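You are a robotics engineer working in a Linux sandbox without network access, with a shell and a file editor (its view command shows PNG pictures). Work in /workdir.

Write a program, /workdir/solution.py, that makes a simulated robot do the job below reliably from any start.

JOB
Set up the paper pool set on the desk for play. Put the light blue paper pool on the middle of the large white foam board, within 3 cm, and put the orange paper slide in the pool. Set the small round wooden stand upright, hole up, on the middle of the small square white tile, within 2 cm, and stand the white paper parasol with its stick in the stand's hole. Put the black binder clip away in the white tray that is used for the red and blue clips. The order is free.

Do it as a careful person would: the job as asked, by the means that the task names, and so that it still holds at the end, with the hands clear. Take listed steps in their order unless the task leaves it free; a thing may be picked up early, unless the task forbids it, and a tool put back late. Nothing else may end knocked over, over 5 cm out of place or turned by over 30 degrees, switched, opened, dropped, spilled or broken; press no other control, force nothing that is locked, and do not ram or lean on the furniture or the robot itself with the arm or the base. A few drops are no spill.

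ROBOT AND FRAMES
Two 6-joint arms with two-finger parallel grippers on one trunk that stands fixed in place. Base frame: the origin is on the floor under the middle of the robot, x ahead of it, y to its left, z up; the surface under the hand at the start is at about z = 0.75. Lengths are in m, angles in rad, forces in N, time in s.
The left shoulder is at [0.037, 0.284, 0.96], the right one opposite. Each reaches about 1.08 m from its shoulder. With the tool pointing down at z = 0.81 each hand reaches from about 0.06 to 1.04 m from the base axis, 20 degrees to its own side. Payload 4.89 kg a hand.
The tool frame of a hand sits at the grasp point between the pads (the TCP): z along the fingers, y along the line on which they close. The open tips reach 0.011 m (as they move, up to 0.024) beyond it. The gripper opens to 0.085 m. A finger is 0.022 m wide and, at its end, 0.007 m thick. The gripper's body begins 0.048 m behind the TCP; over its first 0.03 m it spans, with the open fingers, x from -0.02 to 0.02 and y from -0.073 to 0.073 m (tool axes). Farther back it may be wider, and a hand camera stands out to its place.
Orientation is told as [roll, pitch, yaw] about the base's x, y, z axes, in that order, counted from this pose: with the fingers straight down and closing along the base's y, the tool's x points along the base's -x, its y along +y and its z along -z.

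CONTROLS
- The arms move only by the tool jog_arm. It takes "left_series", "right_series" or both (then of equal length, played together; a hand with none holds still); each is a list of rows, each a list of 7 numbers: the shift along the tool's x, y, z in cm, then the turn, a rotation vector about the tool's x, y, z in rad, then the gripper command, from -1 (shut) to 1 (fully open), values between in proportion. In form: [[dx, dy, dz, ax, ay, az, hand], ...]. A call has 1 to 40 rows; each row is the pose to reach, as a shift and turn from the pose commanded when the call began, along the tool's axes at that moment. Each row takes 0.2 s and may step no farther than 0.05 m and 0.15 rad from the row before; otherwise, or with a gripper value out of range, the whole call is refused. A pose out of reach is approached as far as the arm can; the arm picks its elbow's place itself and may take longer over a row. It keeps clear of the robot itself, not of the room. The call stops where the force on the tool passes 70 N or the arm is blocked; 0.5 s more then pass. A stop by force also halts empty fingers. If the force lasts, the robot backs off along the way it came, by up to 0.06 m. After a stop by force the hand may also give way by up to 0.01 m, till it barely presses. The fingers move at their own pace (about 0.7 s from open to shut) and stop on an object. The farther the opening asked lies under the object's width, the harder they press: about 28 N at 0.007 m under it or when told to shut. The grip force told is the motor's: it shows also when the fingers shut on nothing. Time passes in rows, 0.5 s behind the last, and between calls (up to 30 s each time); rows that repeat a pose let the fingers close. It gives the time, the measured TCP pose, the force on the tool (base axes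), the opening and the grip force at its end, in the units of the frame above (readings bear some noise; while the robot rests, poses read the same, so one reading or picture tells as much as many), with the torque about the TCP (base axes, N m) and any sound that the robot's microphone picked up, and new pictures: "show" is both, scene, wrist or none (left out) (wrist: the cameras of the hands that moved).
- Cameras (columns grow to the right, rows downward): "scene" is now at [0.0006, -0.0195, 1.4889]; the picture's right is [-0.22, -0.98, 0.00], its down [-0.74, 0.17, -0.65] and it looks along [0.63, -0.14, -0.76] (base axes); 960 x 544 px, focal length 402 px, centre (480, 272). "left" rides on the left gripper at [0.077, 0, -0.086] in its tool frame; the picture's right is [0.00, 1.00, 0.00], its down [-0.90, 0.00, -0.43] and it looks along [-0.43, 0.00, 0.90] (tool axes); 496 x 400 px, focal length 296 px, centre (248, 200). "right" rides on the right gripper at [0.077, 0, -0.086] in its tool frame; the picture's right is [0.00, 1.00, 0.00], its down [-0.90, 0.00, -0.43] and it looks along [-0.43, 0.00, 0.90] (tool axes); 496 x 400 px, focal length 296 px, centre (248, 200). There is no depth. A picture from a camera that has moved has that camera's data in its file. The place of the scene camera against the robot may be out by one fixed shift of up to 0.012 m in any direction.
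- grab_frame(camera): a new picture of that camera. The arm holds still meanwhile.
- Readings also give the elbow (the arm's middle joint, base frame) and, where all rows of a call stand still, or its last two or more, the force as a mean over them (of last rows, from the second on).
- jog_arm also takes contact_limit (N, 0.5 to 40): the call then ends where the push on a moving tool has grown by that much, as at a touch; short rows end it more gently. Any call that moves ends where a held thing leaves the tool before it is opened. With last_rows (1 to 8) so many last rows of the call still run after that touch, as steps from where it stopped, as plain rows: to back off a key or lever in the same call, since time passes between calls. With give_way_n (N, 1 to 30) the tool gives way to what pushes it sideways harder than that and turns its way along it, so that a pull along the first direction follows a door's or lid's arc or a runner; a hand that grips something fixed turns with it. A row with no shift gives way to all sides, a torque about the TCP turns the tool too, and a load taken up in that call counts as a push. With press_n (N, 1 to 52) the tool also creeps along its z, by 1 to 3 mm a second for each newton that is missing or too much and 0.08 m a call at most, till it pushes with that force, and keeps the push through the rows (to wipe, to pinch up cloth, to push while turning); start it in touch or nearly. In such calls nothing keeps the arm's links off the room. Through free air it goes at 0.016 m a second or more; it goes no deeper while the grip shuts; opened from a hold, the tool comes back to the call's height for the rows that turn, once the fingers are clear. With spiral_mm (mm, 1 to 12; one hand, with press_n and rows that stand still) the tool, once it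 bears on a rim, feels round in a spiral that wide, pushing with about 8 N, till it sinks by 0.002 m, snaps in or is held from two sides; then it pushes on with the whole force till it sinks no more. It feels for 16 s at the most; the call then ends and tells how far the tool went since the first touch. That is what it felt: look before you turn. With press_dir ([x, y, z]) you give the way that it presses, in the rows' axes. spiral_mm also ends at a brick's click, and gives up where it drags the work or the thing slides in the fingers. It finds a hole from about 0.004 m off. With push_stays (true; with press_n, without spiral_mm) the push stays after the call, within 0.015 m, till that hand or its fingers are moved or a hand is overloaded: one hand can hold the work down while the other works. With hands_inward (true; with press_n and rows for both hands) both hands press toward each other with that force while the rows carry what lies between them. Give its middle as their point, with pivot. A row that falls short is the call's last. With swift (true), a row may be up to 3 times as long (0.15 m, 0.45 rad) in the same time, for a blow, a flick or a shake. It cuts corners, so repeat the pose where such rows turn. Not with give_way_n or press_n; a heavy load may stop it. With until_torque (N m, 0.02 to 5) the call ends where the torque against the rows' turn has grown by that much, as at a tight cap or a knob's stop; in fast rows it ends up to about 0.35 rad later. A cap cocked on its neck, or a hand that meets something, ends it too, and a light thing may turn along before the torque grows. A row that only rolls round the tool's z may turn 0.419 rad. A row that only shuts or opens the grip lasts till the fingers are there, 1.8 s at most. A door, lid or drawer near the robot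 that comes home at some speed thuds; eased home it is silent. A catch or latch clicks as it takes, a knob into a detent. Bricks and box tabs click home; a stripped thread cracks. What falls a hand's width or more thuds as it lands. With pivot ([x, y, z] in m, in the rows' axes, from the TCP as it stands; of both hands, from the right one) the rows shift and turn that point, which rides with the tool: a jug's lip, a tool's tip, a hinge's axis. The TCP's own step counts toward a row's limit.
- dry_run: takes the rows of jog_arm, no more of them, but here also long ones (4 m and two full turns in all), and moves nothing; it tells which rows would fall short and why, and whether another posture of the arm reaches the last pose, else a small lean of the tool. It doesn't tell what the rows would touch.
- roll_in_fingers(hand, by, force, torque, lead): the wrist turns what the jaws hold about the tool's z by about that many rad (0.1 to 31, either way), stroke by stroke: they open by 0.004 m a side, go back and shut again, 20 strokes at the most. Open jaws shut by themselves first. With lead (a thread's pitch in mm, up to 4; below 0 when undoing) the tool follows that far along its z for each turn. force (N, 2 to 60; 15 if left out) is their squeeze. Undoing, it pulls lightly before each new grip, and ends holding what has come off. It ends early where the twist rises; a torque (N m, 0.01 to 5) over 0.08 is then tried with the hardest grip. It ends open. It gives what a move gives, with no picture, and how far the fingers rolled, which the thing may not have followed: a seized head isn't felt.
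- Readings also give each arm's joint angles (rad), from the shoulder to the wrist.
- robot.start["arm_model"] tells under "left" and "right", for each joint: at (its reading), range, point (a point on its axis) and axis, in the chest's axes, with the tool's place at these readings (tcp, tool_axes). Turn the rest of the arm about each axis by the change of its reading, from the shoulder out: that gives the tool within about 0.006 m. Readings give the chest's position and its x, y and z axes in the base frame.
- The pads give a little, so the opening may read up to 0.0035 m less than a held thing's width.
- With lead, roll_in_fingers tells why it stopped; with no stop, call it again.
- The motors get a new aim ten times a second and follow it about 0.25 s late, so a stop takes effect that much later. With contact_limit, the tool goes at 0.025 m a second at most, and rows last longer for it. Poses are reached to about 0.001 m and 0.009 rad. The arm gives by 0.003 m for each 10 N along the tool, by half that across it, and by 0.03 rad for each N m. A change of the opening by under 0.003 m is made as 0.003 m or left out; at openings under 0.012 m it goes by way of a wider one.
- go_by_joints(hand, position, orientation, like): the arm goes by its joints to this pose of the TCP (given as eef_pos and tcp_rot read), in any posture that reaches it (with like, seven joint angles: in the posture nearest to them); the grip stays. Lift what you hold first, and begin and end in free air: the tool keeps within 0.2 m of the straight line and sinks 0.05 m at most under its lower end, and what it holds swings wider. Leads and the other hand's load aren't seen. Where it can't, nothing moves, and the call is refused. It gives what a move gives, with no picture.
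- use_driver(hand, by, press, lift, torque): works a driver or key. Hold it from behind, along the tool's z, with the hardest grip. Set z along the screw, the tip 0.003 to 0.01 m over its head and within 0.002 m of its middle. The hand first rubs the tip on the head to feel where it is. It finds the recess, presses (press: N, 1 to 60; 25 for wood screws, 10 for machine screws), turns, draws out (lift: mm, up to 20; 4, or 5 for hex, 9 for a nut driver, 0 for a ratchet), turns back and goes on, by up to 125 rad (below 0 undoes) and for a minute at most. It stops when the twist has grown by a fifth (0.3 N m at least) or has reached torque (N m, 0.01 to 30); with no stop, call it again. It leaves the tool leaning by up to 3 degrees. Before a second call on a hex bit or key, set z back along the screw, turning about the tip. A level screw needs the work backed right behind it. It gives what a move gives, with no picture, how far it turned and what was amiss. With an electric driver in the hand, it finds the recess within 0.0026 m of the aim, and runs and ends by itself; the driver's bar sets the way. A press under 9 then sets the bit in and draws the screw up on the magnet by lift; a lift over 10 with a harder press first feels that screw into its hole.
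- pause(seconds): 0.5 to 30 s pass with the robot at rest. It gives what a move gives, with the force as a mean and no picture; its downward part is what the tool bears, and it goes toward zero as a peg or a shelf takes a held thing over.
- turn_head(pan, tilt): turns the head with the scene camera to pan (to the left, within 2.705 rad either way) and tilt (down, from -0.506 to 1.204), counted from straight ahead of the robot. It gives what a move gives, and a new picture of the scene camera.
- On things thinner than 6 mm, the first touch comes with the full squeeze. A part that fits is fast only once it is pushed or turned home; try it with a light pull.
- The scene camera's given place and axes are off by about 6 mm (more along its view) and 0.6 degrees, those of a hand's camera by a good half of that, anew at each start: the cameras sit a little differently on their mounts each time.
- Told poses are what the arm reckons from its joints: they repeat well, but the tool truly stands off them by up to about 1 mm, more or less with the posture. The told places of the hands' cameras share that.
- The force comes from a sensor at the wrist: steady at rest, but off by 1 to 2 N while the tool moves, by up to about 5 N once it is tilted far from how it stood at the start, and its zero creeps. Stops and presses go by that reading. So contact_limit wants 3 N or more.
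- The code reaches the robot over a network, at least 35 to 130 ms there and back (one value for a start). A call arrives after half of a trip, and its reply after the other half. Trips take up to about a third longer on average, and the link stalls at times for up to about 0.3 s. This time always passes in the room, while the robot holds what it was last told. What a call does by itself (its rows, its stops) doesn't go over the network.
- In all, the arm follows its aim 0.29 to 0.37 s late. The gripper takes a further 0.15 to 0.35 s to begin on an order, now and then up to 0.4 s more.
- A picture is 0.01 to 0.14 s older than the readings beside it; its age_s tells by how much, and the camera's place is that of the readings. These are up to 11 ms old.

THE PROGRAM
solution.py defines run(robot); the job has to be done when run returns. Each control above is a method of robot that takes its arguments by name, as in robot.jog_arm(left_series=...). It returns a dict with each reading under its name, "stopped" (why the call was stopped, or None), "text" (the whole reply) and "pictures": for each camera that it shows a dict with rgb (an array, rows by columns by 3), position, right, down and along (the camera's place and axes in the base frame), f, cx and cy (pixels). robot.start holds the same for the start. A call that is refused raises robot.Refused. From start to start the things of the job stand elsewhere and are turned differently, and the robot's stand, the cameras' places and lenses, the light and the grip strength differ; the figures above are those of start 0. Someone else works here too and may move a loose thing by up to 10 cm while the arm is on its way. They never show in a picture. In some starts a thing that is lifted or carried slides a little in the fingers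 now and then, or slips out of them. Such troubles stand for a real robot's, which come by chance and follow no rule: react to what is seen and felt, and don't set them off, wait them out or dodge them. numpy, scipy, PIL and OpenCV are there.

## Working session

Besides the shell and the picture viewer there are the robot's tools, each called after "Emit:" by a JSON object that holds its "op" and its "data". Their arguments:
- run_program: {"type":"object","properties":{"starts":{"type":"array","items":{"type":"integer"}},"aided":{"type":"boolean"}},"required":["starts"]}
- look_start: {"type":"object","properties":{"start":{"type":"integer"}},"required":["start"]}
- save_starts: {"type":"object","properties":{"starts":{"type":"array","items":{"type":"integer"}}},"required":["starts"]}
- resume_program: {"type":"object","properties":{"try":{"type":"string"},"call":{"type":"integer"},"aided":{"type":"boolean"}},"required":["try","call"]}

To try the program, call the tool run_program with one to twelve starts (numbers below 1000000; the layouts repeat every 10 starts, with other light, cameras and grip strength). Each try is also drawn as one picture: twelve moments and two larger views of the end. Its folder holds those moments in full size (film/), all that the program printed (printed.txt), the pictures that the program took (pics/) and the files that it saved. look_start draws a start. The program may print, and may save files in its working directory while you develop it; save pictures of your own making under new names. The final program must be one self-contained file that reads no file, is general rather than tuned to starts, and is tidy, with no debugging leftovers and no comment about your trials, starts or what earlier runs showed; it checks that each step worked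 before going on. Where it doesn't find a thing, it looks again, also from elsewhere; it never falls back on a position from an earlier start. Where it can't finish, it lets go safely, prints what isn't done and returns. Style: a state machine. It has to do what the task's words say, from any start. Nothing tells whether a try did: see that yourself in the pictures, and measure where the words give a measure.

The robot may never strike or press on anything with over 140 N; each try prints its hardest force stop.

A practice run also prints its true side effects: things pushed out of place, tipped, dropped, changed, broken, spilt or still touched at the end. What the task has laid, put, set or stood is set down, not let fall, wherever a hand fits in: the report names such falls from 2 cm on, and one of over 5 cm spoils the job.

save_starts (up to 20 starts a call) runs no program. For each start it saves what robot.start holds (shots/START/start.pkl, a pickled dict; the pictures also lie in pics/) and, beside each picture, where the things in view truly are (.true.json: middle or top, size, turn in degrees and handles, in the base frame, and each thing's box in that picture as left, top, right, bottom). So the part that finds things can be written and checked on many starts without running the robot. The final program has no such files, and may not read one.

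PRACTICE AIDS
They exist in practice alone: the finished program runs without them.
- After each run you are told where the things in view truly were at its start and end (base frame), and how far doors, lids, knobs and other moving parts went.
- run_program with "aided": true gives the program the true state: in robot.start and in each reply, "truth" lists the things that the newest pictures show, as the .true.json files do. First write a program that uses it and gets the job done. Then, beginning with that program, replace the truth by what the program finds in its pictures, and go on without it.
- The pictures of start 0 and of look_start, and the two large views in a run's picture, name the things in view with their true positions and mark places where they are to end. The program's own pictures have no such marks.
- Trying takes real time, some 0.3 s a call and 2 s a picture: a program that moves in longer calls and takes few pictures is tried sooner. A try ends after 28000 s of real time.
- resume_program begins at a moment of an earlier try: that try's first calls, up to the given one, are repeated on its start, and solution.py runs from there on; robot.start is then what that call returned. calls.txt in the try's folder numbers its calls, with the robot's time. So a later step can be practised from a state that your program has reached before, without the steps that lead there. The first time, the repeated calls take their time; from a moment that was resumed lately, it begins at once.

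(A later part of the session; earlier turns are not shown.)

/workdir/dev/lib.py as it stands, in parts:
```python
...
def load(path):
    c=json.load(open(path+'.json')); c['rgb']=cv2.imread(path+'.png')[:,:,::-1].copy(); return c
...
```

Emit:
{"op": "run_program", "data": {"starts": [2001,2002,2004,2007,2008,2003], "aided": true}}

```text
start 2001: the program ran to its end; ended at 620 s after 284 calls; force stops 0; side effects: none; picture: runs/011_start2001/film.png
truly, at the start (base frame, m): binder clip middle [0.751, 0.109, 0.758], turned -130.0 degrees; clip tray middle [0.417, -0.365, 0.761], turned 91.0 degrees; paper pool middle [0.911, 0.143, 0.767], turned -6.0 degrees; foam base board top [0.53, 0.05, 0.755], turned -90.0 degrees; paper slide middle [0.756, -0.037, 0.761], its own corners [[0.7, 0.008, 0.758], [0.685, -0.027, 0.758], [0.794, -0.068, 0.75], [0.805, -0.043, 0.75]], 75% lying open; wooden parasol stand middle [0.73, -0.306, 0.763], turned -106.0 degrees; drip tile middle [0.666, -0.174, 0.753], turned 39.0 degrees; paper parasol middle [0.862, -0.226, 0.774], turned -75.0 degrees; parasol stand hole top [0.73, -0.306, 0.754], turned -106.0 degrees; paper swim ring middle [0.685, -0.415, 0.75], its own corners [[0.674, -0.404, 0.75], [0.674, -0.426, 0.75], [0.696, -0.426, 0.75], [0.696, -0.404, 0.75]], 100% lying open; foam base board middle [0.53, 0.05, 0.752], turned -90.0 degrees; paper swim ring middle [0.68, -0.485, 0.75], its own corners [[0.669, -0.474, 0.75], [0.669, -0.496, 0.75], [0.691, -0.496, 0.75], [0.691, -0.475, 0.75]], 100% lying open; black binder clip jaw middle [0.752, 0.11, 0.758], turned to -0.0 degrees (shut 0.0, open 38.0); hot glue rod middle [0.897, -0.602, 0.868], slid to 0.0 (shut 0.0, open 0.045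); paper swim ring middle [0.793, -0.202, 0.75], its own corners [[0.782, -0.191, 0.75], [0.782, -0.213, 0.75], [0.804, -0.213, 0.75], [0.804, -0.191, 0.75]], 100% lying open; red binder clip jaw middle [0.42, -0.422, 0.762], turned to -0.0 degrees (shut 0.0, open 38.0)
truly, at the end (base frame, m): binder clip middle [0.415, -0.379, 0.762], turned 91.0 degrees; clip tray middle [0.417, -0.365, 0.761], turned 91.0 degrees; paper pool middle [0.528, 0.048, 0.772], turned -90.0 degrees; foam base board top [0.53, 0.05, 0.755], turned -90.0 degrees; paper slide middle [0.544, 0.045, 0.767], its own corners [[0.565, 0.114, 0.764], [0.526, 0.114, 0.764], [0.53, -0.002, 0.756], [0.558, -0.002, 0.756]], 69% lying open; wooden parasol stand middle [0.663, -0.172, 0.769], turned -104.0 degrees; drip tile middle [0.666, -0.174, 0.753], turned 39.0 degrees; paper parasol middle [0.668, -0.174, 0.817], turned 14.0 degrees; parasol stand hole top [0.663, -0.172, 0.76], turned -104.0 degrees; red binder clip jaw middle [0.42, -0.422, 0.762], turned to -0.0 degrees (shut 0.0, open 38.0); red binder clip upper wire middle [0.417, -0.414, 0.77], turned to -0.0 degrees (shut 0.0, open 160.0); binder clip middle [0.419, -0.42, 0.762], turned 105.0 degrees; red binder clip lower wire middle [0.416, -0.408, 0.755], turned to -0.0 degrees (shut 0.0, open 160.0); black binder clip jaw middle [0.415, -0.381, 0.762], turned to -0.0 degrees (shut 0.0, open 38.0); black binder clip upper wire middle [0.415, -0.372, 0.77], turned to -0.0 degrees (shut 0.0, open 160.0); black binder clip lower wire middle [0.415, -0.367, 0.755], turned to -0.0 degrees (shut 0.0, open 160.0)
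truly, parts that move: black binder clip jaw turns from 0 (shut) to 38 (open) degrees: -0 at the start, -0 to -0 on the way, -0 at the end; hot glue rod slides from 0 (shut) to 45 (open) mm: 0 at the start, 0 to 0 on the way, 0 at the end; red binder clip jaw turns from 0 (shut) to 38 (open) degrees: -0 at the start, -0 to -0 on the way, -0 at the end; blue binder clip jaw turns from 0 (shut) to 38 (open) degrees: -0 at the start, -0 to -0 on the way, -0 at the end; blue binder clip upper wire turns from 0 (shut) to 160 (open) degrees: -0 at the start, -0 to -0 on the way, -0 at the end; blue binder clip lower wire turns from 0 (shut) to 160 (open) degrees: -0 at the start, -0 to -0 on the way, -0 at the end; red binder clip lower wire turns from 0 (shut) to 160 (open) degrees: -0 at the start, -0 to -0 on the way, -0 at the end; black binder clip upper wire turns from 0 (shut) to 160 (open) degrees: -0 at the start, -0 to -0 on the way, -0 at the end
CARRY: test drop
CARRY: test drop
PICK: the jaws did not take the black clip
CARRY: test drop
CARRY: test drop
done: put the pool on the middle of the board
done: put the slide in the pool
done: put the black clip in the tray
done: set the stand upright on the middle of the tile
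done: stand the parasol in the stand's hole

start 2002: the program ran to its end; ended at 547 s after 258 calls; force stops 0; side effects: none; picture: runs/011_start2002/film.png
truly, at the start (base frame, m): binder clip middle [0.681, 0.189, 0.758], turned -104.0 degrees; clip tray middle [0.539, -0.328, 0.761], turned -3.0 degrees; paper pool middle [0.91, 0.256, 0.767], turned 33.0 degrees; foam base board top [0.53, 0.15, 0.755], turned -90.0 degrees; paper slide middle [0.756, 0.063, 0.761], its own corners [[0.7, 0.108, 0.758], [0.685, 0.073, 0.758], [0.794, 0.032, 0.75], [0.805, 0.057, 0.75]], 75% lying open; wooden parasol stand middle [0.733, -0.017, 0.763], turned -70.0 degrees; drip tile middle [0.438, -0.103, 0.753], turned -35.0 degrees; paper parasol middle [0.862, -0.126, 0.774], turned -75.0 degrees; parasol stand hole top [0.733, -0.017, 0.754], turned -70.0 degrees; red binder clip upper wire middle [0.49, -0.325, 0.77], turned to -0.0 degrees (shut 0.0, open 160.0); blue binder clip upper wire middle [0.57, -0.331, 0.77], turned to -0.0 degrees (shut 0.0, open 160.0); red binder clip jaw middle [0.482, -0.326, 0.762], turned to -0.0 degrees (shut 0.0, open 38.0); blue binder clip jaw middle [0.562, -0.327, 0.762], turned to -0.0 degrees (shut 0.0, open 38.0); binder clip middle [0.484, -0.326, 0.762], turned 11.0 degrees; red binder clip lower wire middle [0.496, -0.324, 0.755], turned to -0.0 degrees (shut 0.0, open 160.0); foam base board middle [0.53, 0.15, 0.752], turned -90.0 degrees
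truly, at the end (base frame, m): binder clip middle [0.521, -0.325, 0.762], turned 11.0 degrees; clip tray middle [0.539, -0.328, 0.761], turned -3.0 degrees; paper pool middle [0.55, 0.149, 0.772], turned 97.0 degrees; foam base board top [0.531, 0.149, 0.755], turned -90.0 degrees; paper slide middle [0.551, 0.153, 0.761], its own corners [[0.575, 0.221, 0.764], [0.537, 0.223, 0.768], [0.534, 0.099, 0.756], [0.562, 0.096, 0.757]], 73% lying open; wooden parasol stand middle [0.439, -0.102, 0.769], turned -63.0 degrees; drip tile middle [0.438, -0.103, 0.753], turned -35.0 degrees; paper parasol middle [0.441, -0.108, 0.817], turned -16.0 degrees; parasol stand hole top [0.439, -0.102, 0.76], turned -63.0 degrees; red binder clip upper wire middle [0.49, -0.325, 0.77], turned to -0.0 degrees (shut 0.0, open 160.0); red binder clip jaw middle [0.482, -0.326, 0.762], turned to -0.0 degrees (shut 0.0, open 38.0); binder clip middle [0.484, -0.326, 0.762], turned 11.0 degrees; black binder clip upper wire middle [0.528, -0.323, 0.771], turned to -0.0 degrees (shut 0.0, open 160.0); black binder clip jaw middle [0.519, -0.325, 0.762], turned to -0.0 degrees (shut 0.0, open 38.0); craft paper sheet middle [0.765, 0.655, 0.75], its own corners [[0.658, 0.725, 0.751], [0.663, 0.577, 0.75], [0.873, 0.585, 0.75], [0.867, 0.732, 0.75]], 100% lying open; blue binder clip upper wire middle [0.57, -0.331, 0.77], turned to -0.0 degrees (shut 0.0, open 160.0)
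truly, parts that move: red binder clip upper wire turns from 0 (shut) to 160 (open) degrees: -0 at the start, -0 to -0 on the way, -0 at the end; blue binder clip upper wire turns from 0 (shut) to 160 (open) degrees: -0 at the start, -0 to -0 on the way, -0 at the end; red binder clip jaw turns from 0 (shut) to 38 (open) degrees: -0 at the start, -0 to -0 on the way, -0 at the end; blue binder clip jaw turns from 0 (shut) to 38 (open) degrees: -0 at the start, -0 to -0 on the way, -0 at the end; red binder clip lower wire turns from 0 (shut) to 160 (open) degrees: -0 at the start, -0 to -0 on the way, -0 at the end; black binder clip upper wire turns from 0 (shut) to 160 (open) degrees: -0 at the start, -0 to -0 on the way, -0 at the end; black binder clip jaw turns from 0 (shut) to 38 (open) degrees: -0 at the start, -0 to -0 on the way, -0 at the end; black binder clip lower wire turns from 0 (shut) to 160 (open) degrees: -0 at the start, -0 to 0.1 on the way, -0 at the end
CARRY: test drop
CARRY: test drop
CARRY: test drop
CARRY: test drop
done: put the pool on the middle of the board
done: put the slide in the pool
done: put the black clip in the tray
done: set the stand upright on the middle of the tile
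done: stand the parasol in the stand's hole

start 2004: the program ran to its end; ended at 529 s after 248 calls; force stops 0; side effects: none; picture: runs/011_start2004/film.png
truly, at the start (base frame, m): binder clip middle [0.879, 0.051, 0.758], turned -147.0 degrees; clip tray middle [0.538, -0.283, 0.761], turned -22.0 degrees; paper pool middle [0.802, 0.209, 0.767], turned -23.0 degrees; foam base board top [0.58, 0.1, 0.755], turned -90.0 degrees; paper slide middle [0.806, 0.013, 0.761], its own corners [[0.75, 0.058, 0.758], [0.735, 0.023, 0.758], [0.844, -0.018, 0.75], [0.855, 0.007, 0.75]], 75% lying open; wooden parasol stand middle [0.734, -0.057, 0.763], turned 96.0 degrees; drip tile middle [0.495, -0.089, 0.753], turned -86.0 degrees; paper parasol middle [0.912, -0.176, 0.774], turned -75.0 degrees; parasol stand hole top [0.734, -0.057, 0.754], turned 96.0 degrees; blue binder clip upper wire middle [0.567, -0.295, 0.77], turned to -0.0 degrees (shut 0.0, open 160.0); blue binder clip jaw middle [0.56, -0.29, 0.762], turned to -0.0 degrees (shut 0.0, open 38.0); binder clip middle [0.562, -0.291, 0.762], turned -43.0 degrees; blue binder clip lower wire middle [0.571, -0.299, 0.755], turned to -0.0 degrees (shut 0.0, open 160.0); foam base board middle [0.58, 0.1, 0.752], turned -90.0 degrees; red binder clip jaw middle [0.484, -0.263, 0.762], turned to -0.0 degrees (shut 0.0, open 38.0); paper swim ring middle [0.735, -0.365, 0.75], its own corners [[0.724, -0.354, 0.75], [0.724, -0.376, 0.75], [0.746, -0.376, 0.75], [0.746, -0.354, 0.75]], 100% lying open
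truly, at the end (base frame, m): binder clip middle [0.525, -0.272, 0.762], turned -8.0 degrees; clip tray middle [0.538, -0.283, 0.761], turned -22.0 degrees; paper pool middle [0.579, 0.101, 0.772], turned -91.0 degrees; foam base board top [0.58, 0.1, 0.755], turned -90.0 degrees; paper slide middle [0.626, 0.081, 0.767], its own corners [[0.642, 0.151, 0.764], [0.604, 0.149, 0.764], [0.615, 0.033, 0.756], [0.643, 0.034, 0.756]], 71% lying open; wooden parasol stand middle [0.497, -0.086, 0.769], turned 88.0 degrees; drip tile middle [0.495, -0.089, 0.753], turned -86.0 degrees; paper parasol middle [0.497, -0.086, 0.817], turned -27.0 degrees; parasol stand hole top [0.497, -0.086, 0.76], turned 88.0 degrees; paper swim ring middle [0.73, -0.435, 0.75], its own corners [[0.719, -0.424, 0.75], [0.719, -0.446, 0.75], [0.741, -0.446, 0.75], [0.741, -0.425, 0.75]], 100% lying open; blue binder clip upper wire middle [0.567, -0.295, 0.77], turned to -0.0 degrees (shut 0.0, open 160.0); blue binder clip jaw middle [0.56, -0.29, 0.762], turned to -0.0 degrees (shut 0.0, open 38.0); binder clip middle [0.562, -0.291, 0.762], turned -43.0 degrees; black binder clip upper wire middle [0.532, -0.273, 0.77], turned to -0.0 degrees (shut 0.0, open 160.0); red binder clip upper wire middle [0.493, -0.265, 0.77], turned to -0.0 degrees (shut 0.0, open 160.0); black binder clip jaw middle [0.523, -0.272, 0.762], turned to -0.0 degrees (shut 0.0, open 38.0)
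truly, parts that move: blue binder clip upper wire turns from 0 (shut) to 160 (open) degrees: -0 at the start, -0 to -0 on the way, -0 at the end; blue binder clip jaw turns from 0 (shut) to 38 (open) degrees: -0 at the start, -0 to -0 on the way, -0 at the end; blue binder clip lower wire turns from 0 (shut) to 160 (open) degrees: -0 at the start, -0 to -0 on the way, -0 at the end; red binder clip jaw turns from 0 (shut) to 38 (open) degrees: -0 at the start, -0 to -0 on the way, -0 at the end; red binder clip upper wire turns from 0 (shut) to 160 (open) degrees: -0 at the start, -0 to -0 on the way, -0 at the end; red binder clip lower wire turns from 0 (shut) to 160 (open) degrees: -0 at the start, -0 to -0 on the way, -0 at the end; black binder clip upper wire turns from 0 (shut) to 160 (open) degrees: -0 at the start, -0 to -0 on the way, -0 at the end; black binder clip lower wire turns from 0 (shut) to 160 (open) degrees: -0 at the start, -0 to -0 on the way, -0 at the end
CARRY: the left arm did not arrive: stopped in row 8 (left hand): the held thing left the tool; the commanded pose is now the measured one
CARRY: test drop
CARRY: test drop
CARRY: test drop
CARRY: test drop
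done: put the pool on the middle of the board
done: put the slide in the pool
done: put the black clip in the tray
done: set the stand upright on the middle of the tile
done: stand the parasol in the stand's hole

start 2007: the program ran to its end; ended at 957 s after 456 calls; force stops 0; side effects: none; picture: runs/011_start2007/film.png
truly, at the start (base frame, m): binder clip middle [0.781, -0.252, 0.758], turned -170.0 degrees; clip tray middle [0.558, -0.388, 0.761], turned 51.0 degrees; paper pool middle [0.846, 0.147, 0.767], turned -125.0 degrees; foam base board top [0.58, 0.05, 0.755], turned -90.0 degrees; paper slide middle [0.806, -0.037, 0.761], its own corners [[0.75, 0.008, 0.758], [0.735, -0.027, 0.758], [0.844, -0.068, 0.75], [0.855, -0.043, 0.75]], 75% lying open; wooden parasol stand middle [0.754, -0.333, 0.763], turned -161.0 degrees; drip tile middle [0.751, -0.121, 0.753], turned 166.0 degrees; paper parasol middle [0.912, -0.226, 0.774], turned -75.0 degrees; parasol stand hole top [0.754, -0.333, 0.754], turned -161.0 degrees; red binder clip upper wire middle [0.527, -0.425, 0.77], turned to -0.0 degrees (shut 0.0, open 160.0); blue binder clip upper wire middle [0.578, -0.364, 0.77], turned to -0.0 degrees (shut 0.0, open 160.0); foam base board middle [0.58, 0.05, 0.752], turned -90.0 degrees; blue binder clip jaw middle [0.571, -0.369, 0.762], turned to -0.0 degrees (shut 0.0, open 38.0); red binder clip jaw middle [0.523, -0.433, 0.762], turned to -0.0 degrees (shut 0.0, open 38.0); binder clip middle [0.524, -0.431, 0.762], turned 65.0 degrees; red binder clip lower wire middle [0.529, -0.42, 0.755], turned to -0.0 degrees (shut 0.0, open 160.0)
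truly, at the end (base frame, m): binder clip middle [0.559, -0.387, 0.77], turned -173.0 degrees; clip tray middle [0.558, -0.388, 0.761], turned 51.0 degrees; paper pool middle [0.581, 0.049, 0.778], turned 91.0 degrees; foam base board top [0.58, 0.05, 0.755], turned -90.0 degrees; paper slide middle [0.593, -0.036, 0.761], its own corners [[0.613, 0.033, 0.762], [0.572, 0.033, 0.762], [0.579, -0.085, 0.75], [0.607, -0.086, 0.75]], 76% lying open; wooden parasol stand middle [0.75, -0.121, 0.769], turned -156.0 degrees; drip tile middle [0.751, -0.121, 0.753], turned 166.0 degrees; paper parasol middle [0.75, -0.121, 0.817], turned -27.0 degrees; parasol stand hole top [0.75, -0.121, 0.76], turned -156.0 degrees; red binder clip upper wire middle [0.527, -0.425, 0.77], turned to -0.0 degrees (shut 0.0, open 160.0); red binder clip jaw middle [0.523, -0.433, 0.762], turned to -0.0 degrees (shut 0.0, open 38.0); binder clip middle [0.524, -0.431, 0.762], turned 65.0 degrees; black binder clip upper wire middle [0.554, -0.396, 0.77], turned to 0.0 degrees (shut 0.0, open 160.0); black binder clip lower wire middle [0.546, -0.381, 0.77], turned to 0.0 degrees (shut 0.0, open 160.0); black binder clip jaw middle [0.561, -0.387, 0.77], turned to -0.0 degrees (shut 0.0, open 38.0); blue binder clip jaw middle [0.571, -0.369, 0.762], turned to -0.0 degrees (shut 0.0, open 38.0)
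truly, parts that move: red binder clip upper wire turns from 0 (shut) to 160 (open) degrees: -0 at the start, -0 to -0 on the way, -0 at the end; blue binder clip upper wire turns from 0 (shut) to 160 (open) degrees: -0 at the start, -0 to -0 on the way, -0 at the end; blue binder clip jaw turns from 0 (shut) to 38 (open) degrees: -0 at the start, -0 to -0 on the way, -0 at the end; red binder clip jaw turns from 0 (shut) to 38 (open) degrees: -0 at the start, -0 to -0 on the way, -0 at the end; red binder clip lower wire turns from 0 (shut) to 160 (open) degrees: -0 at the start, -0 to -0 on the way, -0 at the end; black binder clip jaw turns from 0 (shut) to 38 (open) degrees: -0 at the start, -0 to -0 on the way, -0 at the end; blue binder clip lower wire turns from 0 (shut) to 160 (open) degrees: -0 at the start, -0 to -0 on the way, -0 at the end; black binder clip upper wire turns from 0 (shut) to 160 (open) degrees: -0 at the start, -0 to -0 on the way, 0 at the end
CARRY: test drop
PICK: the slide is no longer where it was seen
CARRY: test drop
PICK: the stand is no longer where it was seen
CARRY: test drop
PICK: the slide is no longer where it was seen
CARRY: test drop
PICK: the slide was not found
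PICK: the slide was not found
done: put the pool on the middle of the board
NOT done: put the slide in the pool
done: put the black clip in the tray
done: set the stand upright on the middle of the tile
done: stand the parasol in the stand's hole

start 2008: the program ran to its end; ended at 575 s after 273 calls; force stops 0; side effects: none; picture: runs/011_start2008/film.png
truly, at the start (base frame, m): clip tray middle [0.464, -0.14, 0.761], turned -76.0 degrees; paper pool middle [0.812, 0.278, 0.767], turned 92.0 degrees; foam base board top [0.53, 0.15, 0.755], turned -90.0 degrees; paper slide middle [0.756, 0.063, 0.761], its own corners [[0.7, 0.108, 0.758], [0.685, 0.073, 0.758], [0.794, 0.032, 0.75], [0.805, 0.057, 0.75]], 75% lying open; wooden parasol stand middle [0.651, -0.16, 0.763], turned 92.0 degrees; drip tile middle [0.594, -0.254, 0.753], turned -172.0 degrees; paper parasol middle [0.862, -0.126, 0.774], turned -75.0 degrees; parasol stand hole top [0.651, -0.16, 0.754], turned 92.0 degrees; blue binder clip upper wire middle [0.471, -0.171, 0.77], turned to -0.0 degrees (shut 0.0, open 160.0); blue binder clip jaw middle [0.472, -0.162, 0.762], turned to -0.0 degrees (shut 0.0, open 38.0); binder clip middle [0.472, -0.164, 0.762], turned -97.0 degrees; blue binder clip lower wire middle [0.47, -0.176, 0.755], turned to -0.0 degrees (shut 0.0, open 160.0); red binder clip upper wire middle [0.453, -0.093, 0.77], turned to -0.0 degrees (shut 0.0, open 160.0); foam base board middle [0.53, 0.15, 0.752], turned -90.0 degrees; red binder clip jaw middle [0.449, -0.085, 0.762], turned to -0.0 degrees (shut 0.0, open 38.0); red binder clip lower wire middle [0.455, -0.098, 0.755], turned to -0.0 degrees (shut 0.0, open 160.0)
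truly, at the end (base frame, m): binder clip middle [0.465, -0.126, 0.762], turned -76.0 degrees; clip tray middle [0.464, -0.14, 0.761], turned -76.0 degrees; paper pool middle [0.533, 0.151, 0.772], turned 90.0 degrees; foam base board top [0.53, 0.15, 0.755], turned -90.0 degrees; paper slide middle [0.515, 0.143, 0.767], its own corners [[0.532, 0.213, 0.764], [0.494, 0.212, 0.764], [0.502, 0.096, 0.756], [0.53, 0.097, 0.756]], 72% lying open; wooden parasol stand middle [0.594, -0.252, 0.769], turned 100.0 degrees; drip tile middle [0.594, -0.254, 0.753], turned -172.0 degrees; paper parasol middle [0.588, -0.257, 0.817], turned -8.0 degrees; parasol stand hole top [0.594, -0.252, 0.76], turned 100.0 degrees; craft paper sheet middle [0.765, 0.655, 0.75], its own corners [[0.658, 0.725, 0.751], [0.663, 0.577, 0.75], [0.873, 0.585, 0.75], [0.867, 0.732, 0.75]], 100% lying open; paper swim ring middle [0.68, -0.385, 0.75], its own corners [[0.669, -0.374, 0.75], [0.669, -0.396, 0.75], [0.691, -0.396, 0.75], [0.691, -0.375, 0.75]], 100% lying open; craft paper sheet middle [0.762, 0.485, 0.75], its own corners [[0.661, 0.564, 0.75], [0.653, 0.416, 0.75], [0.863, 0.405, 0.75], [0.871, 0.553, 0.75]], 100% lying open
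truly, parts that move: blue binder clip upper wire turns from 0 (shut) to 160 (open) degrees: -0 at the start, -0 to -0 on the way, -0 at the end; blue binder clip jaw turns from 0 (shut) to 38 (open) degrees: -0 at the start, -0 to -0 on the way, -0 at the end; blue binder clip lower wire turns from 0 (shut) to 160 (open) degrees: -0 at the start, -0 to -0 on the way, -0 at the end; red binder clip upper wire turns from 0 (shut) to 160 (open) degrees: -0 at the start, -0 to -0 on the way, -0 at the end; red binder clip jaw turns from 0 (shut) to 38 (open) degrees: -0 at the start, -0 to -0 on the way, -0 at the end; red binder clip lower wire turns from 0 (shut) to 160 (open) degrees: -0 at the start, -0 to -0 on the way, -0 at the end; black binder clip upper wire turns from 0 (shut) to 160 (open) degrees: -0 at the start, -0 to -0 on the way, -0 at the end; black binder clip jaw turns from 0 (shut) to 38 (open) degrees: -0 at the start, -0 to -0 on the way, -0 at the end
CARRY: the left arm did not arrive: stopped in row 7 (left hand): the held thing left the tool; the commanded pose is now the measured one
CARRY: test drop
CARRY: test drop
CARRY: test drop
CARRY: test drop
done: put the pool on the middle of the board
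done: put the slide in the pool
done: put the black clip in the tray
done: set the stand upright on the middle of the tile
done: stand the parasol in the stand's hole

start 2003: the program ran to its end; ended at 534 s after 261 calls; force stops 0; side effects: none; picture: runs/011_start2003/film.png
truly, at the start (base frame, m): clip tray middle [0.492, -0.45, 0.761], turned 82.0 degrees; paper pool middle [0.92, 0.213, 0.767], turned 168.0 degrees; foam base board top [0.53, 0.1, 0.755], turned -90.0 degrees; paper slide middle [0.756, 0.013, 0.761], its own corners [[0.7, 0.058, 0.758], [0.685, 0.023, 0.758], [0.794, -0.018, 0.75], [0.805, 0.007, 0.75]], 75% lying open; wooden parasol stand middle [0.722, -0.273, 0.763], turned 113.0 degrees; drip tile middle [0.676, -0.1, 0.753], turned 104.0 degrees; paper parasol middle [0.862, -0.176, 0.774], turned -75.0 degrees; parasol stand hole top [0.722, -0.273, 0.754], turned 113.0 degrees; paper swim ring middle [0.685, -0.365, 0.75], its own corners [[0.674, -0.354, 0.75], [0.674, -0.376, 0.75], [0.696, -0.376, 0.75], [0.696, -0.354, 0.75]], 100% lying open; black binder clip upper wire middle [0.678, 0.118, 0.766], turned to -0.0 degrees (shut 0.0, open 160.0); black binder clip jaw middle [0.67, 0.12, 0.758], turned to -0.0 degrees (shut 0.0, open 38.0); foam base board middle [0.53, 0.1, 0.752], turned -90.0 degrees; paper swim ring middle [0.68, -0.435, 0.75], its own corners [[0.669, -0.424, 0.75], [0.669, -0.446, 0.75], [0.691, -0.446, 0.75], [0.691, -0.425, 0.75]], 100% lying open; paper swim ring middle [0.793, -0.152, 0.75], its own corners [[0.782, -0.141, 0.75], [0.782, -0.163, 0.75], [0.804, -0.163, 0.75], [0.804, -0.141, 0.75]], 100% lying open; paper air bed middle [0.796, -0.148, 0.75], its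 own corners [[0.78, -0.144, 0.75], [0.786, -0.162, 0.75], [0.816, -0.151, 0.75], [0.81, -0.134, 0.75]], 100% lying open; blue binder clip jaw middle [0.493, -0.427, 0.762], turned to -0.0 degrees (shut 0.0, open 38.0)
truly, at the end (base frame, m): binder clip middle [0.521, -0.423, 0.768], turned -86.0 degrees; clip tray middle [0.492, -0.45, 0.761], turned 82.0 degrees; paper pool middle [0.533, 0.103, 0.772], turned 90.0 degrees; foam base board top [0.53, 0.1, 0.755], turned -90.0 degrees; paper slide middle [0.515, 0.096, 0.767], its own corners [[0.533, 0.166, 0.764], [0.494, 0.165, 0.764], [0.502, 0.049, 0.756], [0.53, 0.05, 0.756]], 70% lying open; wooden parasol stand middle [0.674, -0.098, 0.769], turned 108.0 degrees; drip tile middle [0.676, -0.1, 0.753], turned 104.0 degrees; paper parasol middle [0.675, -0.093, 0.817], turned 84.0 degrees; parasol stand hole top [0.674, -0.098, 0.76], turned 108.0 degrees; red binder clip upper wire middle [0.484, -0.498, 0.77], turned to -0.0 degrees (shut 0.0, open 160.0); red binder clip jaw middle [0.485, -0.507, 0.762], turned to -0.0 degrees (shut 0.0, open 38.0); binder clip middle [0.485, -0.505, 0.762], turned 96.0 degrees; red binder clip lower wire middle [0.484, -0.493, 0.755], turned to -0.0 degrees (shut 0.0, open 160.0); black binder clip upper wire middle [0.526, -0.429, 0.776], turned to 0.0 degrees (shut 0.0, open 160.0); black binder clip lower wire middle [0.518, -0.435, 0.762], turned to 0.0 degrees (shut 0.0, open 160.0); blue binder clip upper wire middle [0.495, -0.419, 0.77], turned to -0.0 degrees (shut 0.0, open 160.0)
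truly, parts that move: black binder clip upper wire turns from 0 (shut) to 160 (open) degrees: -0 at the start, -0 to -0 on the way, 0 at the end; black binder clip jaw turns from 0 (shut) to 38 (open) degrees: -0 at the start, -0 to -0 on the way, -0 at the end; blue binder clip jaw turns from 0 (shut) to 38 (open) degrees: -0 at the start, -0 to -0 on the way, -0 at the end; blue binder clip upper wire turns from 0 (shut) to 160 (open) degrees: -0 at the start, -0 to -0 on the way, -0 at the end; blue binder clip lower wire turns from 0 (shut) to 160 (open) degrees: -0 at the start, -0 to -0 on the way, -0 at the end; red binder clip upper wire turns from 0 (shut) to 160 (open) degrees: -0 at the start, -0 to -0 on the way, -0 at the end; red binder clip lower wire turns from 0 (shut) to 160 (open) degrees: -0 at the start, -0 to -0 on the way, -0 at the end; black binder clip lower wire turns from 0 (shut) to 160 (open) degrees: -0 at the start, -0 to -0 on the way, 0 at the end
CARRY: test drop
CARRY: test drop
CARRY: test drop
CARRY: test drop
done: put the pool on the middle of the board
done: put the slide in the pool
done: put the black clip in the tray
done: set the stand upright on the middle of the tile
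done: stand the parasol in the stand's hole
```

```bash
cd /workdir; grep -v "jog#" runs/011_start2007/log.txt | grep -vE "sight|offset" | awk '$1>50 && $1<330' | cut -c1-110 | head -120
```

```text
  56.4    pic 025_left
  56.4      base there True
  56.4 SET_DOWN pool
  58.9      feel left 3.5
  58.9 RELEASE pool
  63.1 INSPECT pool
  68.5    pic 031_left
  68.5      spot  foam board 0.79 (0.580 0.051 0.750)   90 err -0 1
  68.5      spot  pool 0.92 (0.576 0.049 0.755)   90 err -2 1 yawerr 1
  68.5 INSPECT slide
  70.7    pic 033_left
  70.7      spot  pool 0.92 (0.576 0.049 0.755)   90 err -2 1 yawerr 1
  70.7      spot slide none
  70.7 PICK slide
  73.5    pic 035_left
  73.5      spot  slide 0.95 (0.800 -0.034 0.750)  337 err -0 0
  73.5      plan left cost 1.27 put [0.585 0.044 0.791] 
  76.7    pic 037_left
  76.7      still slide 0.98 (0.799 -0.036 0.750)  335 err -1 -1
  79.6      feel left 0.6
  79.6    pic 039_left
  79.6      still slide 0.98 (0.799 -0.036 0.750)  335 err -1 -2
  82.5      feel left 0.6
  82.5    pic 041_left
  82.5      still slide 0.93 (0.800 -0.036 0.750)  335 err -1 -1
  85.0 CARRY slide
  85.0      lift 0.049
  92.8   DROP slide at 0.50 [0.709 0.012 0.836]
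  92.8   TROUBLE carry test drop
  92.8 RECOVER slide
  92.8 RELEASE slide
  96.8 INSPECT pool
 100.4    pic 052_left
 100.4      spot  foam board 0.86 (0.580 0.051 0.750)   90 err -0 1
 100.4      spot  pool 0.92 (0.576 0.050 0.755)   90 err -2 2 yawerr 1
 100.4 INSPECT slide
 102.7    pic 054_left
 102.7      spot  pool 0.92 (0.576 0.049 0.755)   90 err -2 1 yawerr 1
 102.7      spot  slide 0.42 (0.693 0.017 0.750)  292 err 3 17
 106.5    pic 056_left
 106.5      spot  pool 0.91 (0.577 0.049 0.755)   90 err -1 1 yawerr 1
 106.5      spot slide none
 111.7    pic 058_left
 111.7      spot  pool 0.92 (0.576 0.051 0.755)   90 err -2 3 yawerr 1
 111.7      spot  slide 0.48 (0.694 0.000 0.750)  121 err -1 11
 111.7 PICK slide
 117.0    pic 060_left
 117.0      spot  slide 0.88 (0.695 0.011 0.750)  292 err 5 11
 117.0      plan left cost 1.20 put [0.585 0.046 0.791] 
 123.6    pic 062_left
 123.6   TROUBLE pick the slide is no longer where it was seen
 123.6 RECOVER slide
 123.6 INSPECT pool
 128.3    pic 064_left
 128.3      spot  foam board 0.86 (0.580 0.051 0.750)   90 err -0 1
 128.3      spot  pool 0.92 (0.576 0.049 0.755)   90 err -2 1 yawerr 1
 128.3 INSPECT slide
 130.5    pic 066_left
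 130.5      spot  pool 0.92 (0.576 0.049 0.755)   90 err -2 1 yawerr 1
 130.5      spot  slide 0.42 (0.692 0.017 0.750)  293 err 2 17
 134.2    pic 068_left
 134.2      spot  pool 0.92 (0.577 0.049 0.755)   90 err -1 1 yawerr 1
 134.2      spot  slide 0.36 (0.696 0.037 0.750)  115 err 2 48
 139.5    pic 070_left
 139.5      spot  pool 0.92 (0.577 0.051 0.755)   90 err -1 3 yawerr 1
 139.5      spot  slide 0.49 (0.693 0.002 0.750)  121 err -2 13
 139.5 INSPECT black clip
 147.2    pic 073_right
 147.2      spot  tray 0.86 (0.560 -0.388 0.750)   51 err 2 -0
 147.2      spot black clip none
 147.2 PICK black clip
 150.3    pic 075_right
 150.3      spot  black clip 0.64 (0.782 -0.254 0.750)   11 err 1 -2 yawerr 1
 150.3      plan right cost 2.38 put [ 0.55 -0.4   0.78] 
 152.7    pic 077_right
 152.7      still black clip 0.82 (0.781 -0.254 0.750)   15 err -0 -2 yawerr 5
 155.4      feel left 0.7
 155.4    pic 079_right
 155.4      still black clip 0.74 (0.781 -0.254 0.750)   12 err -0 -2 yawerr 2
 157.9      feel left 0.2
 157.9    pic 081_right
 157.9      still black clip 0.82 (0.780 -0.255 0.750)   14 err -1 -3 yawerr 4
 161.2 CARRY black clip
 161.2      lift 0.032
 168.9   DROP black clip at 0.45 [ 0.682 -0.317  0.809]
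 168.9   TROUBLE carry test drop
 168.9 RECOVER black clip
 168.9 RELEASE black clip
 173.2 INSPECT black clip
 176.6    pic 092_right
 176.6      spot  tray 0.86 (0.560 -0.388 0.750)   51 err 2 0
 176.6      spot  black clip*FALLEN 0.56 (0.634 -0.299 0.750)   74 err 2 3
 180.4    pic 094_right
 180.4      spot  tray 0.73 (0.545 -0.408 0.750)   51 err -13 -20
 180.4      spot  black clip*FALLEN 0.64 (0.632 -0.306 0.750)  301 err -0 -4
 185.8    pic 096_right
 185.8      spot  tray 0.94 (0.560 -0.387 0.750)   51 err 2 1
 185.8      spot  black clip*FALLEN 0.54 (0.625 -0.304 0.750)  199 err -7 -2
 185.8 PICK black clip
 191.3    pic 098_right
 191.3      spot  black clip*FALLEN 0.47 (0.631 -0.302 0.750)  343 err -1 -0
 191.3      plan right cost 1.12 put [ 0.553 -0.39   0.802] 
 194.7    pic 100_right
 194.7      still black clip*FALLEN 0.58 (0.632 -0.302 0.750)  339 err -0 -0
 197.6      feel left 0.6
 197.6    pic 102_right
 197.6      still black clip*FALLEN 0.58 (0.631 -0.302 0.750)  338 err -1 -0
 200.1      feel left 0.7
 200.1    pic 104_right
 200.1      still black clip*FALLEN 0.43 (0.632 -0.301 0.750)  351 err 0 1
 202.7 CARRY black clip
 202.7      lift 0.033
 208.9    pic 109_right
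 208.9      base there True
 208.9 SET_DOWN black clip
 211.6      feel left 3.9
 211.6 RELEASE black clip
 216.1 INSPECT black clip
 220.2    pic 115_right
 220.2      spot  tray 0.85 (0.560 -0.388 0.750)   51 err 2 -0
```

```bash
cd /workdir; grep -v "jog#" runs/011_start2002/log.txt | grep -vE "sight|offset" | awk '$1>50 && $1<140' | cut -c1-110; grep -h FALLEN runs/011*/log.txt | grep -v still | cut -c1-100 | head -30; cat dev/show.py
```

```text
  52.9    pic 025_left
  52.9      base there True
  52.9 SET_DOWN pool
  55.6      feel left 0.9
  55.6 RELEASE pool
  59.6 INSPECT pool
  64.7    pic 031_left
  64.7      spot  foam board 0.57 (0.531 0.150 0.750)   90 err 1 0
  64.7      spot  pool 0.88 (0.533 0.152 0.755)   90 err -1 -1 yawerr -180
  64.7 INSPECT slide
  66.7    pic 033_left
  66.7      spot  pool 0.92 (0.533 0.151 0.755)   90 err -1 -2 yawerr -180
  66.7      spot slide none
  66.7 PICK slide
  69.4    pic 035_left
  69.4      spot  slide 0.81 (0.750 0.065 0.750)  336 err -1 -1
  69.4      plan left cost 0.98 put [0.542 0.146 0.791] 
  72.9    pic 037_left
  72.9      still slide 0.93 (0.750 0.064 0.750)  335 err -1 -2
  75.6      feel left 0.7
  75.6    pic 039_left
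  75.6      still slide 0.96 (0.750 0.063 0.750)  335 err -1 -3
  78.2      feel left 0.5
  78.2    pic 041_left
  78.2      still slide 0.91 (0.751 0.064 0.750)  336 err 0 -2
  80.3 CARRY slide
  80.3      lift 0.049
  88.8   DROP slide at 0.67 [0.618 0.124 0.837]
  88.8   TROUBLE carry test drop
  88.8 RECOVER slide
  88.8 RELEASE slide
  92.7 INSPECT pool
  96.8    pic 052_left
  96.8      spot  foam board 0.57 (0.531 0.150 0.750)   90 err 1 0
  96.8      spot  pool 0.62 (0.532 0.152 0.755)   90 err -2 -1 yawerr -180
  96.8 INSPECT slide
  98.9    pic 054_left
  98.9      spot  pool 0.69 (0.533 0.151 0.755)   90 err -1 -2 yawerr 180
  98.9      spot  slide 0.72 (0.594 0.116 0.756)  303 err 10 -5
 102.6    pic 056_left
 102.6      spot  pool 0.68 (0.533 0.152 0.755)   90 err -1 -1 yawerr 180
 102.6      spot  slide 0.90 (0.598 0.123 0.756)  307 err 15 2
 107.9    pic 058_left
 107.9      spot  pool 0.68 (0.533 0.151 0.755)   90 err -1 -2 yawerr -180
 107.9      spot  slide 0.88 (0.589 0.114 0.756)  300 err 5 -7
 107.9 PICK slide
 113.3    pic 060_left
 113.3      spot  slide 0.81 (0.599 0.120 0.756)  307 err 15 -1
 113.3      plan left cost 4.32 put [0.524 0.146 0.791] 
 118.0    pic 062_left
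 118.0      still slide 0.97 (0.600 0.123 0.756)  310 err 17 2
 120.7      feel left 0.3
 120.7    pic 064_left
 120.7      still slide 0.83 (0.601 0.124 0.756)  311 err 18 3
 123.0      feel left 0.5
 123.0    pic 066_left
 123.0      still slide 0.87 (0.596 0.125 0.756)  306 err 6 0
 125.4 CARRY slide
 125.4      lift 0.045
 132.7    pic 071_left
 132.7      base there True
 132.7 SET_DOWN slide
 135.6      feel left 0.1
 135.6 RELEASE slide
 139.6 INSPECT slide
 216.9      spot  black clip*FALLEN 0.45 (0.351 -0.449 0.750)  116 err -68 -29
 228.0      spot  black clip*FALLEN 0.53 (0.553 -0.160 0.750)  253 err -3 2
 266.7      spot  black clip*FALLEN 0.47 (0.354 -0.450 0.750)  116 err -65 -30
 536.2      spot  black clip*FALLEN 0.45 (0.355 -0.450 0.750)  475 err -64 -30
 273.0      spot  stand*FALLEN 0.36 (0.501 -0.081 0.750)   58 err -7 1
 278.1      spot  stand*FALLEN 0.37 (0.500 -0.086 0.750)  235 err -8 -4
 336.8      spot  parasol*FALLEN 0.69 (0.750 -0.103 0.750)   29 err 18 9
 176.6      spot  black clip*FALLEN 0.56 (0.634 -0.299 0.750)   74 err 2 3
 180.4      spot  black clip*FALLEN 0.64 (0.632 -0.306 0.750)  301 err -0 -4
 185.8      spot  black clip*FALLEN 0.54 (0.625 -0.304 0.750)  199 err -7 -2
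 191.3      spot  black clip*FALLEN 0.47 (0.631 -0.302 0.750)  343 err -1 -0
 220.2      spot  black clip*FALLEN 0.72 (0.561 -0.383 0.754)   37 err 2 4
 401.6      spot  black clip*FALLEN 0.72 (0.561 -0.384 0.754)   39 err 2 3
 527.5      spot  parasol*FALLEN 0.66 (0.800 -0.147 0.750)   82 err 6 18
 934.7      spot  black clip*FALLEN 0.69 (0.561 -0.384 0.754)   36 err 2 3
 225.1      spot  black clip*FALLEN 0.40 (0.569 -0.171 0.750)  214 err -12 -4
# show.py cols scale run:n[,n..] ...
exec(open('dev/lib.py').read())
ims=[]
for a in sys.argv[3:]:
    name,ns=a.split(':'); R=Run(name)
    for n in ns.split(','):
        im=cv2.imread(R.rec[int(n)]['file']+'.png'); sc=float(sys.argv[2])
        ims.append(label(cv2.resize(im,None,fx=sc,fy=sc,interpolation=cv2.INTER_CUBIC if sc>1 else cv2.INTER_AREA),f'{name}:{n}'))
sheet(ims,int(sys.argv[1]))
```

```bash
cd /workdir; grep -v "jog#" runs/011_start2007/log.txt | grep -E "slide|pool" | awk '$1>330' | cut -c1-110 | head -50; python - <<'E'
import pickle
R=pickle.load(open('runs/011_start2007/rec.pkl','rb')); last=None
for r in R:
    s=[(t['name'],t.get('centre'),t.get('yaw')) for t in r['truth'] if t['name'] in('paper slide','paper pool')]
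    for x in s:
        if x[0]=='paper slide' and x!=last: print(r['n'],s); last=x
E
python dev/show.py 3 1 011_start2007:52,60,62,94 011_start2002:54,66
```

```text
 330.2   TROUBLE pick the slide is no longer where it was seen
 330.2 RECOVER slide
 330.2 INSPECT pool
 334.8      spot  pool 0.92 (0.576 0.049 0.755)   90 err -2 1 yawerr 1
 334.8 INSPECT slide
 337.1      spot  pool 0.92 (0.576 0.049 0.755)   90 err -2 1 yawerr 1
 337.1      spot  slide 0.43 (0.693 0.016 0.750)  293 err 3 17
 340.8      spot  pool 0.92 (0.577 0.049 0.755)   90 err -1 1 yawerr 1
 340.8      spot  slide 0.37 (0.696 0.037 0.750)  116 err 1 48
 346.0      spot  pool 0.92 (0.576 0.051 0.755)   90 err -2 3 yawerr 1
 346.0      spot  slide 0.48 (0.694 0.001 0.750)  121 err -1 12
 346.0 PICK slide
 349.8      spot  slide 0.79 (0.691 0.002 0.750)  296 err 2 3
 354.4      still slide 0.55 (0.679 -0.010 0.750)  307 err -9 -9
 360.3      still slide 0.41 (0.689 -0.016 0.750)  304 err 0 -15
 362.8      still slide 0.44 (0.689 -0.004 0.750)  295 err 12 3
 365.2 CARRY slide
 371.7 SET_DOWN slide
 374.9 RELEASE slide
 379.4 INSPECT slide
 384.4      spot  pool 0.40 (0.435 0.065 0.750)   86 err -2 2 yawerr 0
 387.9      spot  pool 0.89 (0.435 0.064 0.750)   88 err -2 1 yawerr 2
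 387.9      spot slide none
 387.9      spot  pool 0.89 (0.435 0.064 0.750)   88 err -2 1 yawerr 2
 387.9      spot slide none
 393.7      spot  pool 0.90 (0.437 0.066 0.750)   87 err 0 3 yawerr 1
 393.7      spot  slide 0.35 (0.554 0.049 0.755)   77 err -1 14
 657.8 INSPECT pool
 663.4      spot  pool 0.84 (0.440 0.062 0.750)   88 err 3 -1 yawerr 2
 667.1      spot  pool 0.60 (0.441 0.062 0.750)   89 err 4 -1 yawerr 3
 672.6      spot  pool 0.55 (0.439 0.064 0.750)   86 err 2 1 yawerr 0
 672.6 PICK pool
 677.9      spot  pool 0.89 (0.441 0.064 0.750)   87 err 4 1 yawerr 1
 681.1      still pool 0.91 (0.439 0.064 0.750)   87 err 2 1 yawerr 1
 684.0      still pool 0.92 (0.438 0.065 0.750)   87 err 1 2 yawerr 1
 686.7      still pool 0.92 (0.438 0.066 0.750)   88 err 1 3 yawerr 2
 689.3 CARRY pool
 701.5 SET_DOWN pool
 704.3 RELEASE pool
 708.5 INSPECT pool
 713.9      spot  pool 0.72 (0.581 0.047 0.755)   91 err 0 -2 yawerr -180
 713.9 INSPECT slide
 716.1      spot  pool 0.69 (0.581 0.046 0.755)   91 err 0 -3 yawerr -180
 716.1      spot slide none
 719.8      spot  pool 0.57 (0.585 0.048 0.755)   94 err 4 -1 yawerr -177
 719.8      spot slide none
 724.9      spot  pool 0.78 (0.582 0.046 0.755)   92 err 1 -3 yawerr -179
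 724.9      spot slide none
 724.9 PICK slide
 730.1      spot slide none
3 [('paper pool', [0.846, 0.147, 0.767], -125.0), ('paper slide', [0.806, -0.037, 0.761], None)]
52 [('paper pool', [0.578, 0.048, 0.772], -91.0), ('paper slide', [0.692, -0.006, 0.775], None)]
186 [('paper pool', [0.578, 0.048, 0.772], -91.0), ('paper slide', [0.68, -0.012, 0.763], None)]
191 [('paper pool', [0.49, 0.052, 0.771], -109.0), ('paper slide', [0.559, 0.042, 0.815], None)]
197 [('paper pool', [0.437, 0.063, 0.767], -94.0), ('paper slide', [0.557, 0.041, 0.766], None)]
337 [('paper pool', [0.582, 0.053, 0.801], 89.0), ('paper slide', [0.589, -0.03, 0.763], None)]
343 [('paper pool', [0.581, 0.049, 0.778], 91.0), ('paper slide', [0.593, -0.036, 0.761], None)]
```

View /workdir/view/a.png

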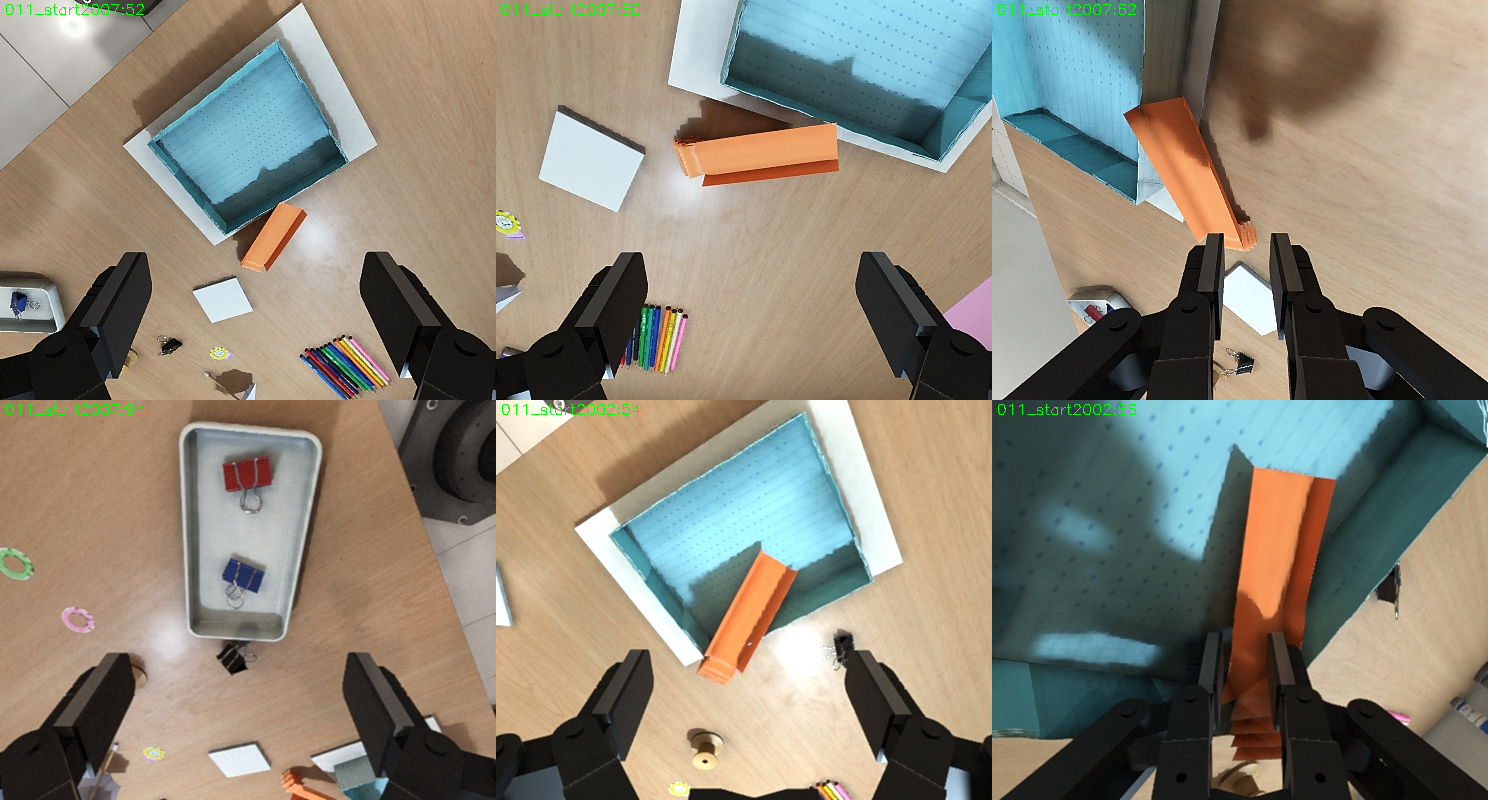

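```bash
cd /workdir; awk '$1>349 && $1<380' runs/011_start2007/log.txt | cut -c1-150; python dev/show.py 3 1 011_start2007:180,182,184,186,191,197
```

```text
 349.8    pic 180_left
 349.8      spot  slide 0.79 (0.691 0.002 0.750)  296 err 2 3
 349.8      plan left cost 1.17 put [0.585 0.046 0.791] 
 354.4    pic 182_left
 354.4      still slide 0.55 (0.679 -0.010 0.750)  307 err -9 -9
 360.3       jog#183 left 25 [0.7109, 0.013, 0.8109] gap 0.02 0.0 F [-0.4, 0.7, -0.5]  
 360.3      feel left 0.4
 360.3    pic 184_left
 360.3      still slide 0.41 (0.689 -0.016 0.750)  304 err 0 -15
 362.8       jog#185 left 8 [0.7018, 0.0001, 0.785] gap 0.02 0.1 F [-0.4, 0.7, -0.9]  
 362.8      feel left 1.0
 362.8    pic 186_left
 362.8      still slide 0.44 (0.689 -0.004 0.750)  295 err 12 3
 364.3       jog#187 left 1 [0.7018, 0.0004, 0.785] gap 0.0012 24.4 F [-0.8, 0.6, -0.3]  
 365.2       jog#188 left 1 [0.7018, 0.0004, 0.785] gap 0.0012 24.7 F [-0.3, 0.7, -0.3]  
 365.2 CARRY slide
 365.2      lift 0.048
 371.7    pic 191_left
 371.7      base there True
 371.7 SET_DOWN slide
 374.9       jog#192 left 12 [0.5853, 0.0461, 0.7918] gap 0.0012 25.1 F [-0.2, 0.5, -0.6]  
 374.9      feel left 0.3
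 374.9 RELEASE slide
 376.5       jog#193 left 1 [0.5854, 0.0461, 0.7918] gap 0.0204 0.1 F [-0.2, 0.2, -0.4]  
 377.4       jog#194 left 1 [0.5854, 0.0461, 0.7918] gap 0.0204 0.1 F [-0.4, 0.1, -0.5]  
 379.4 INSPECT slide
```

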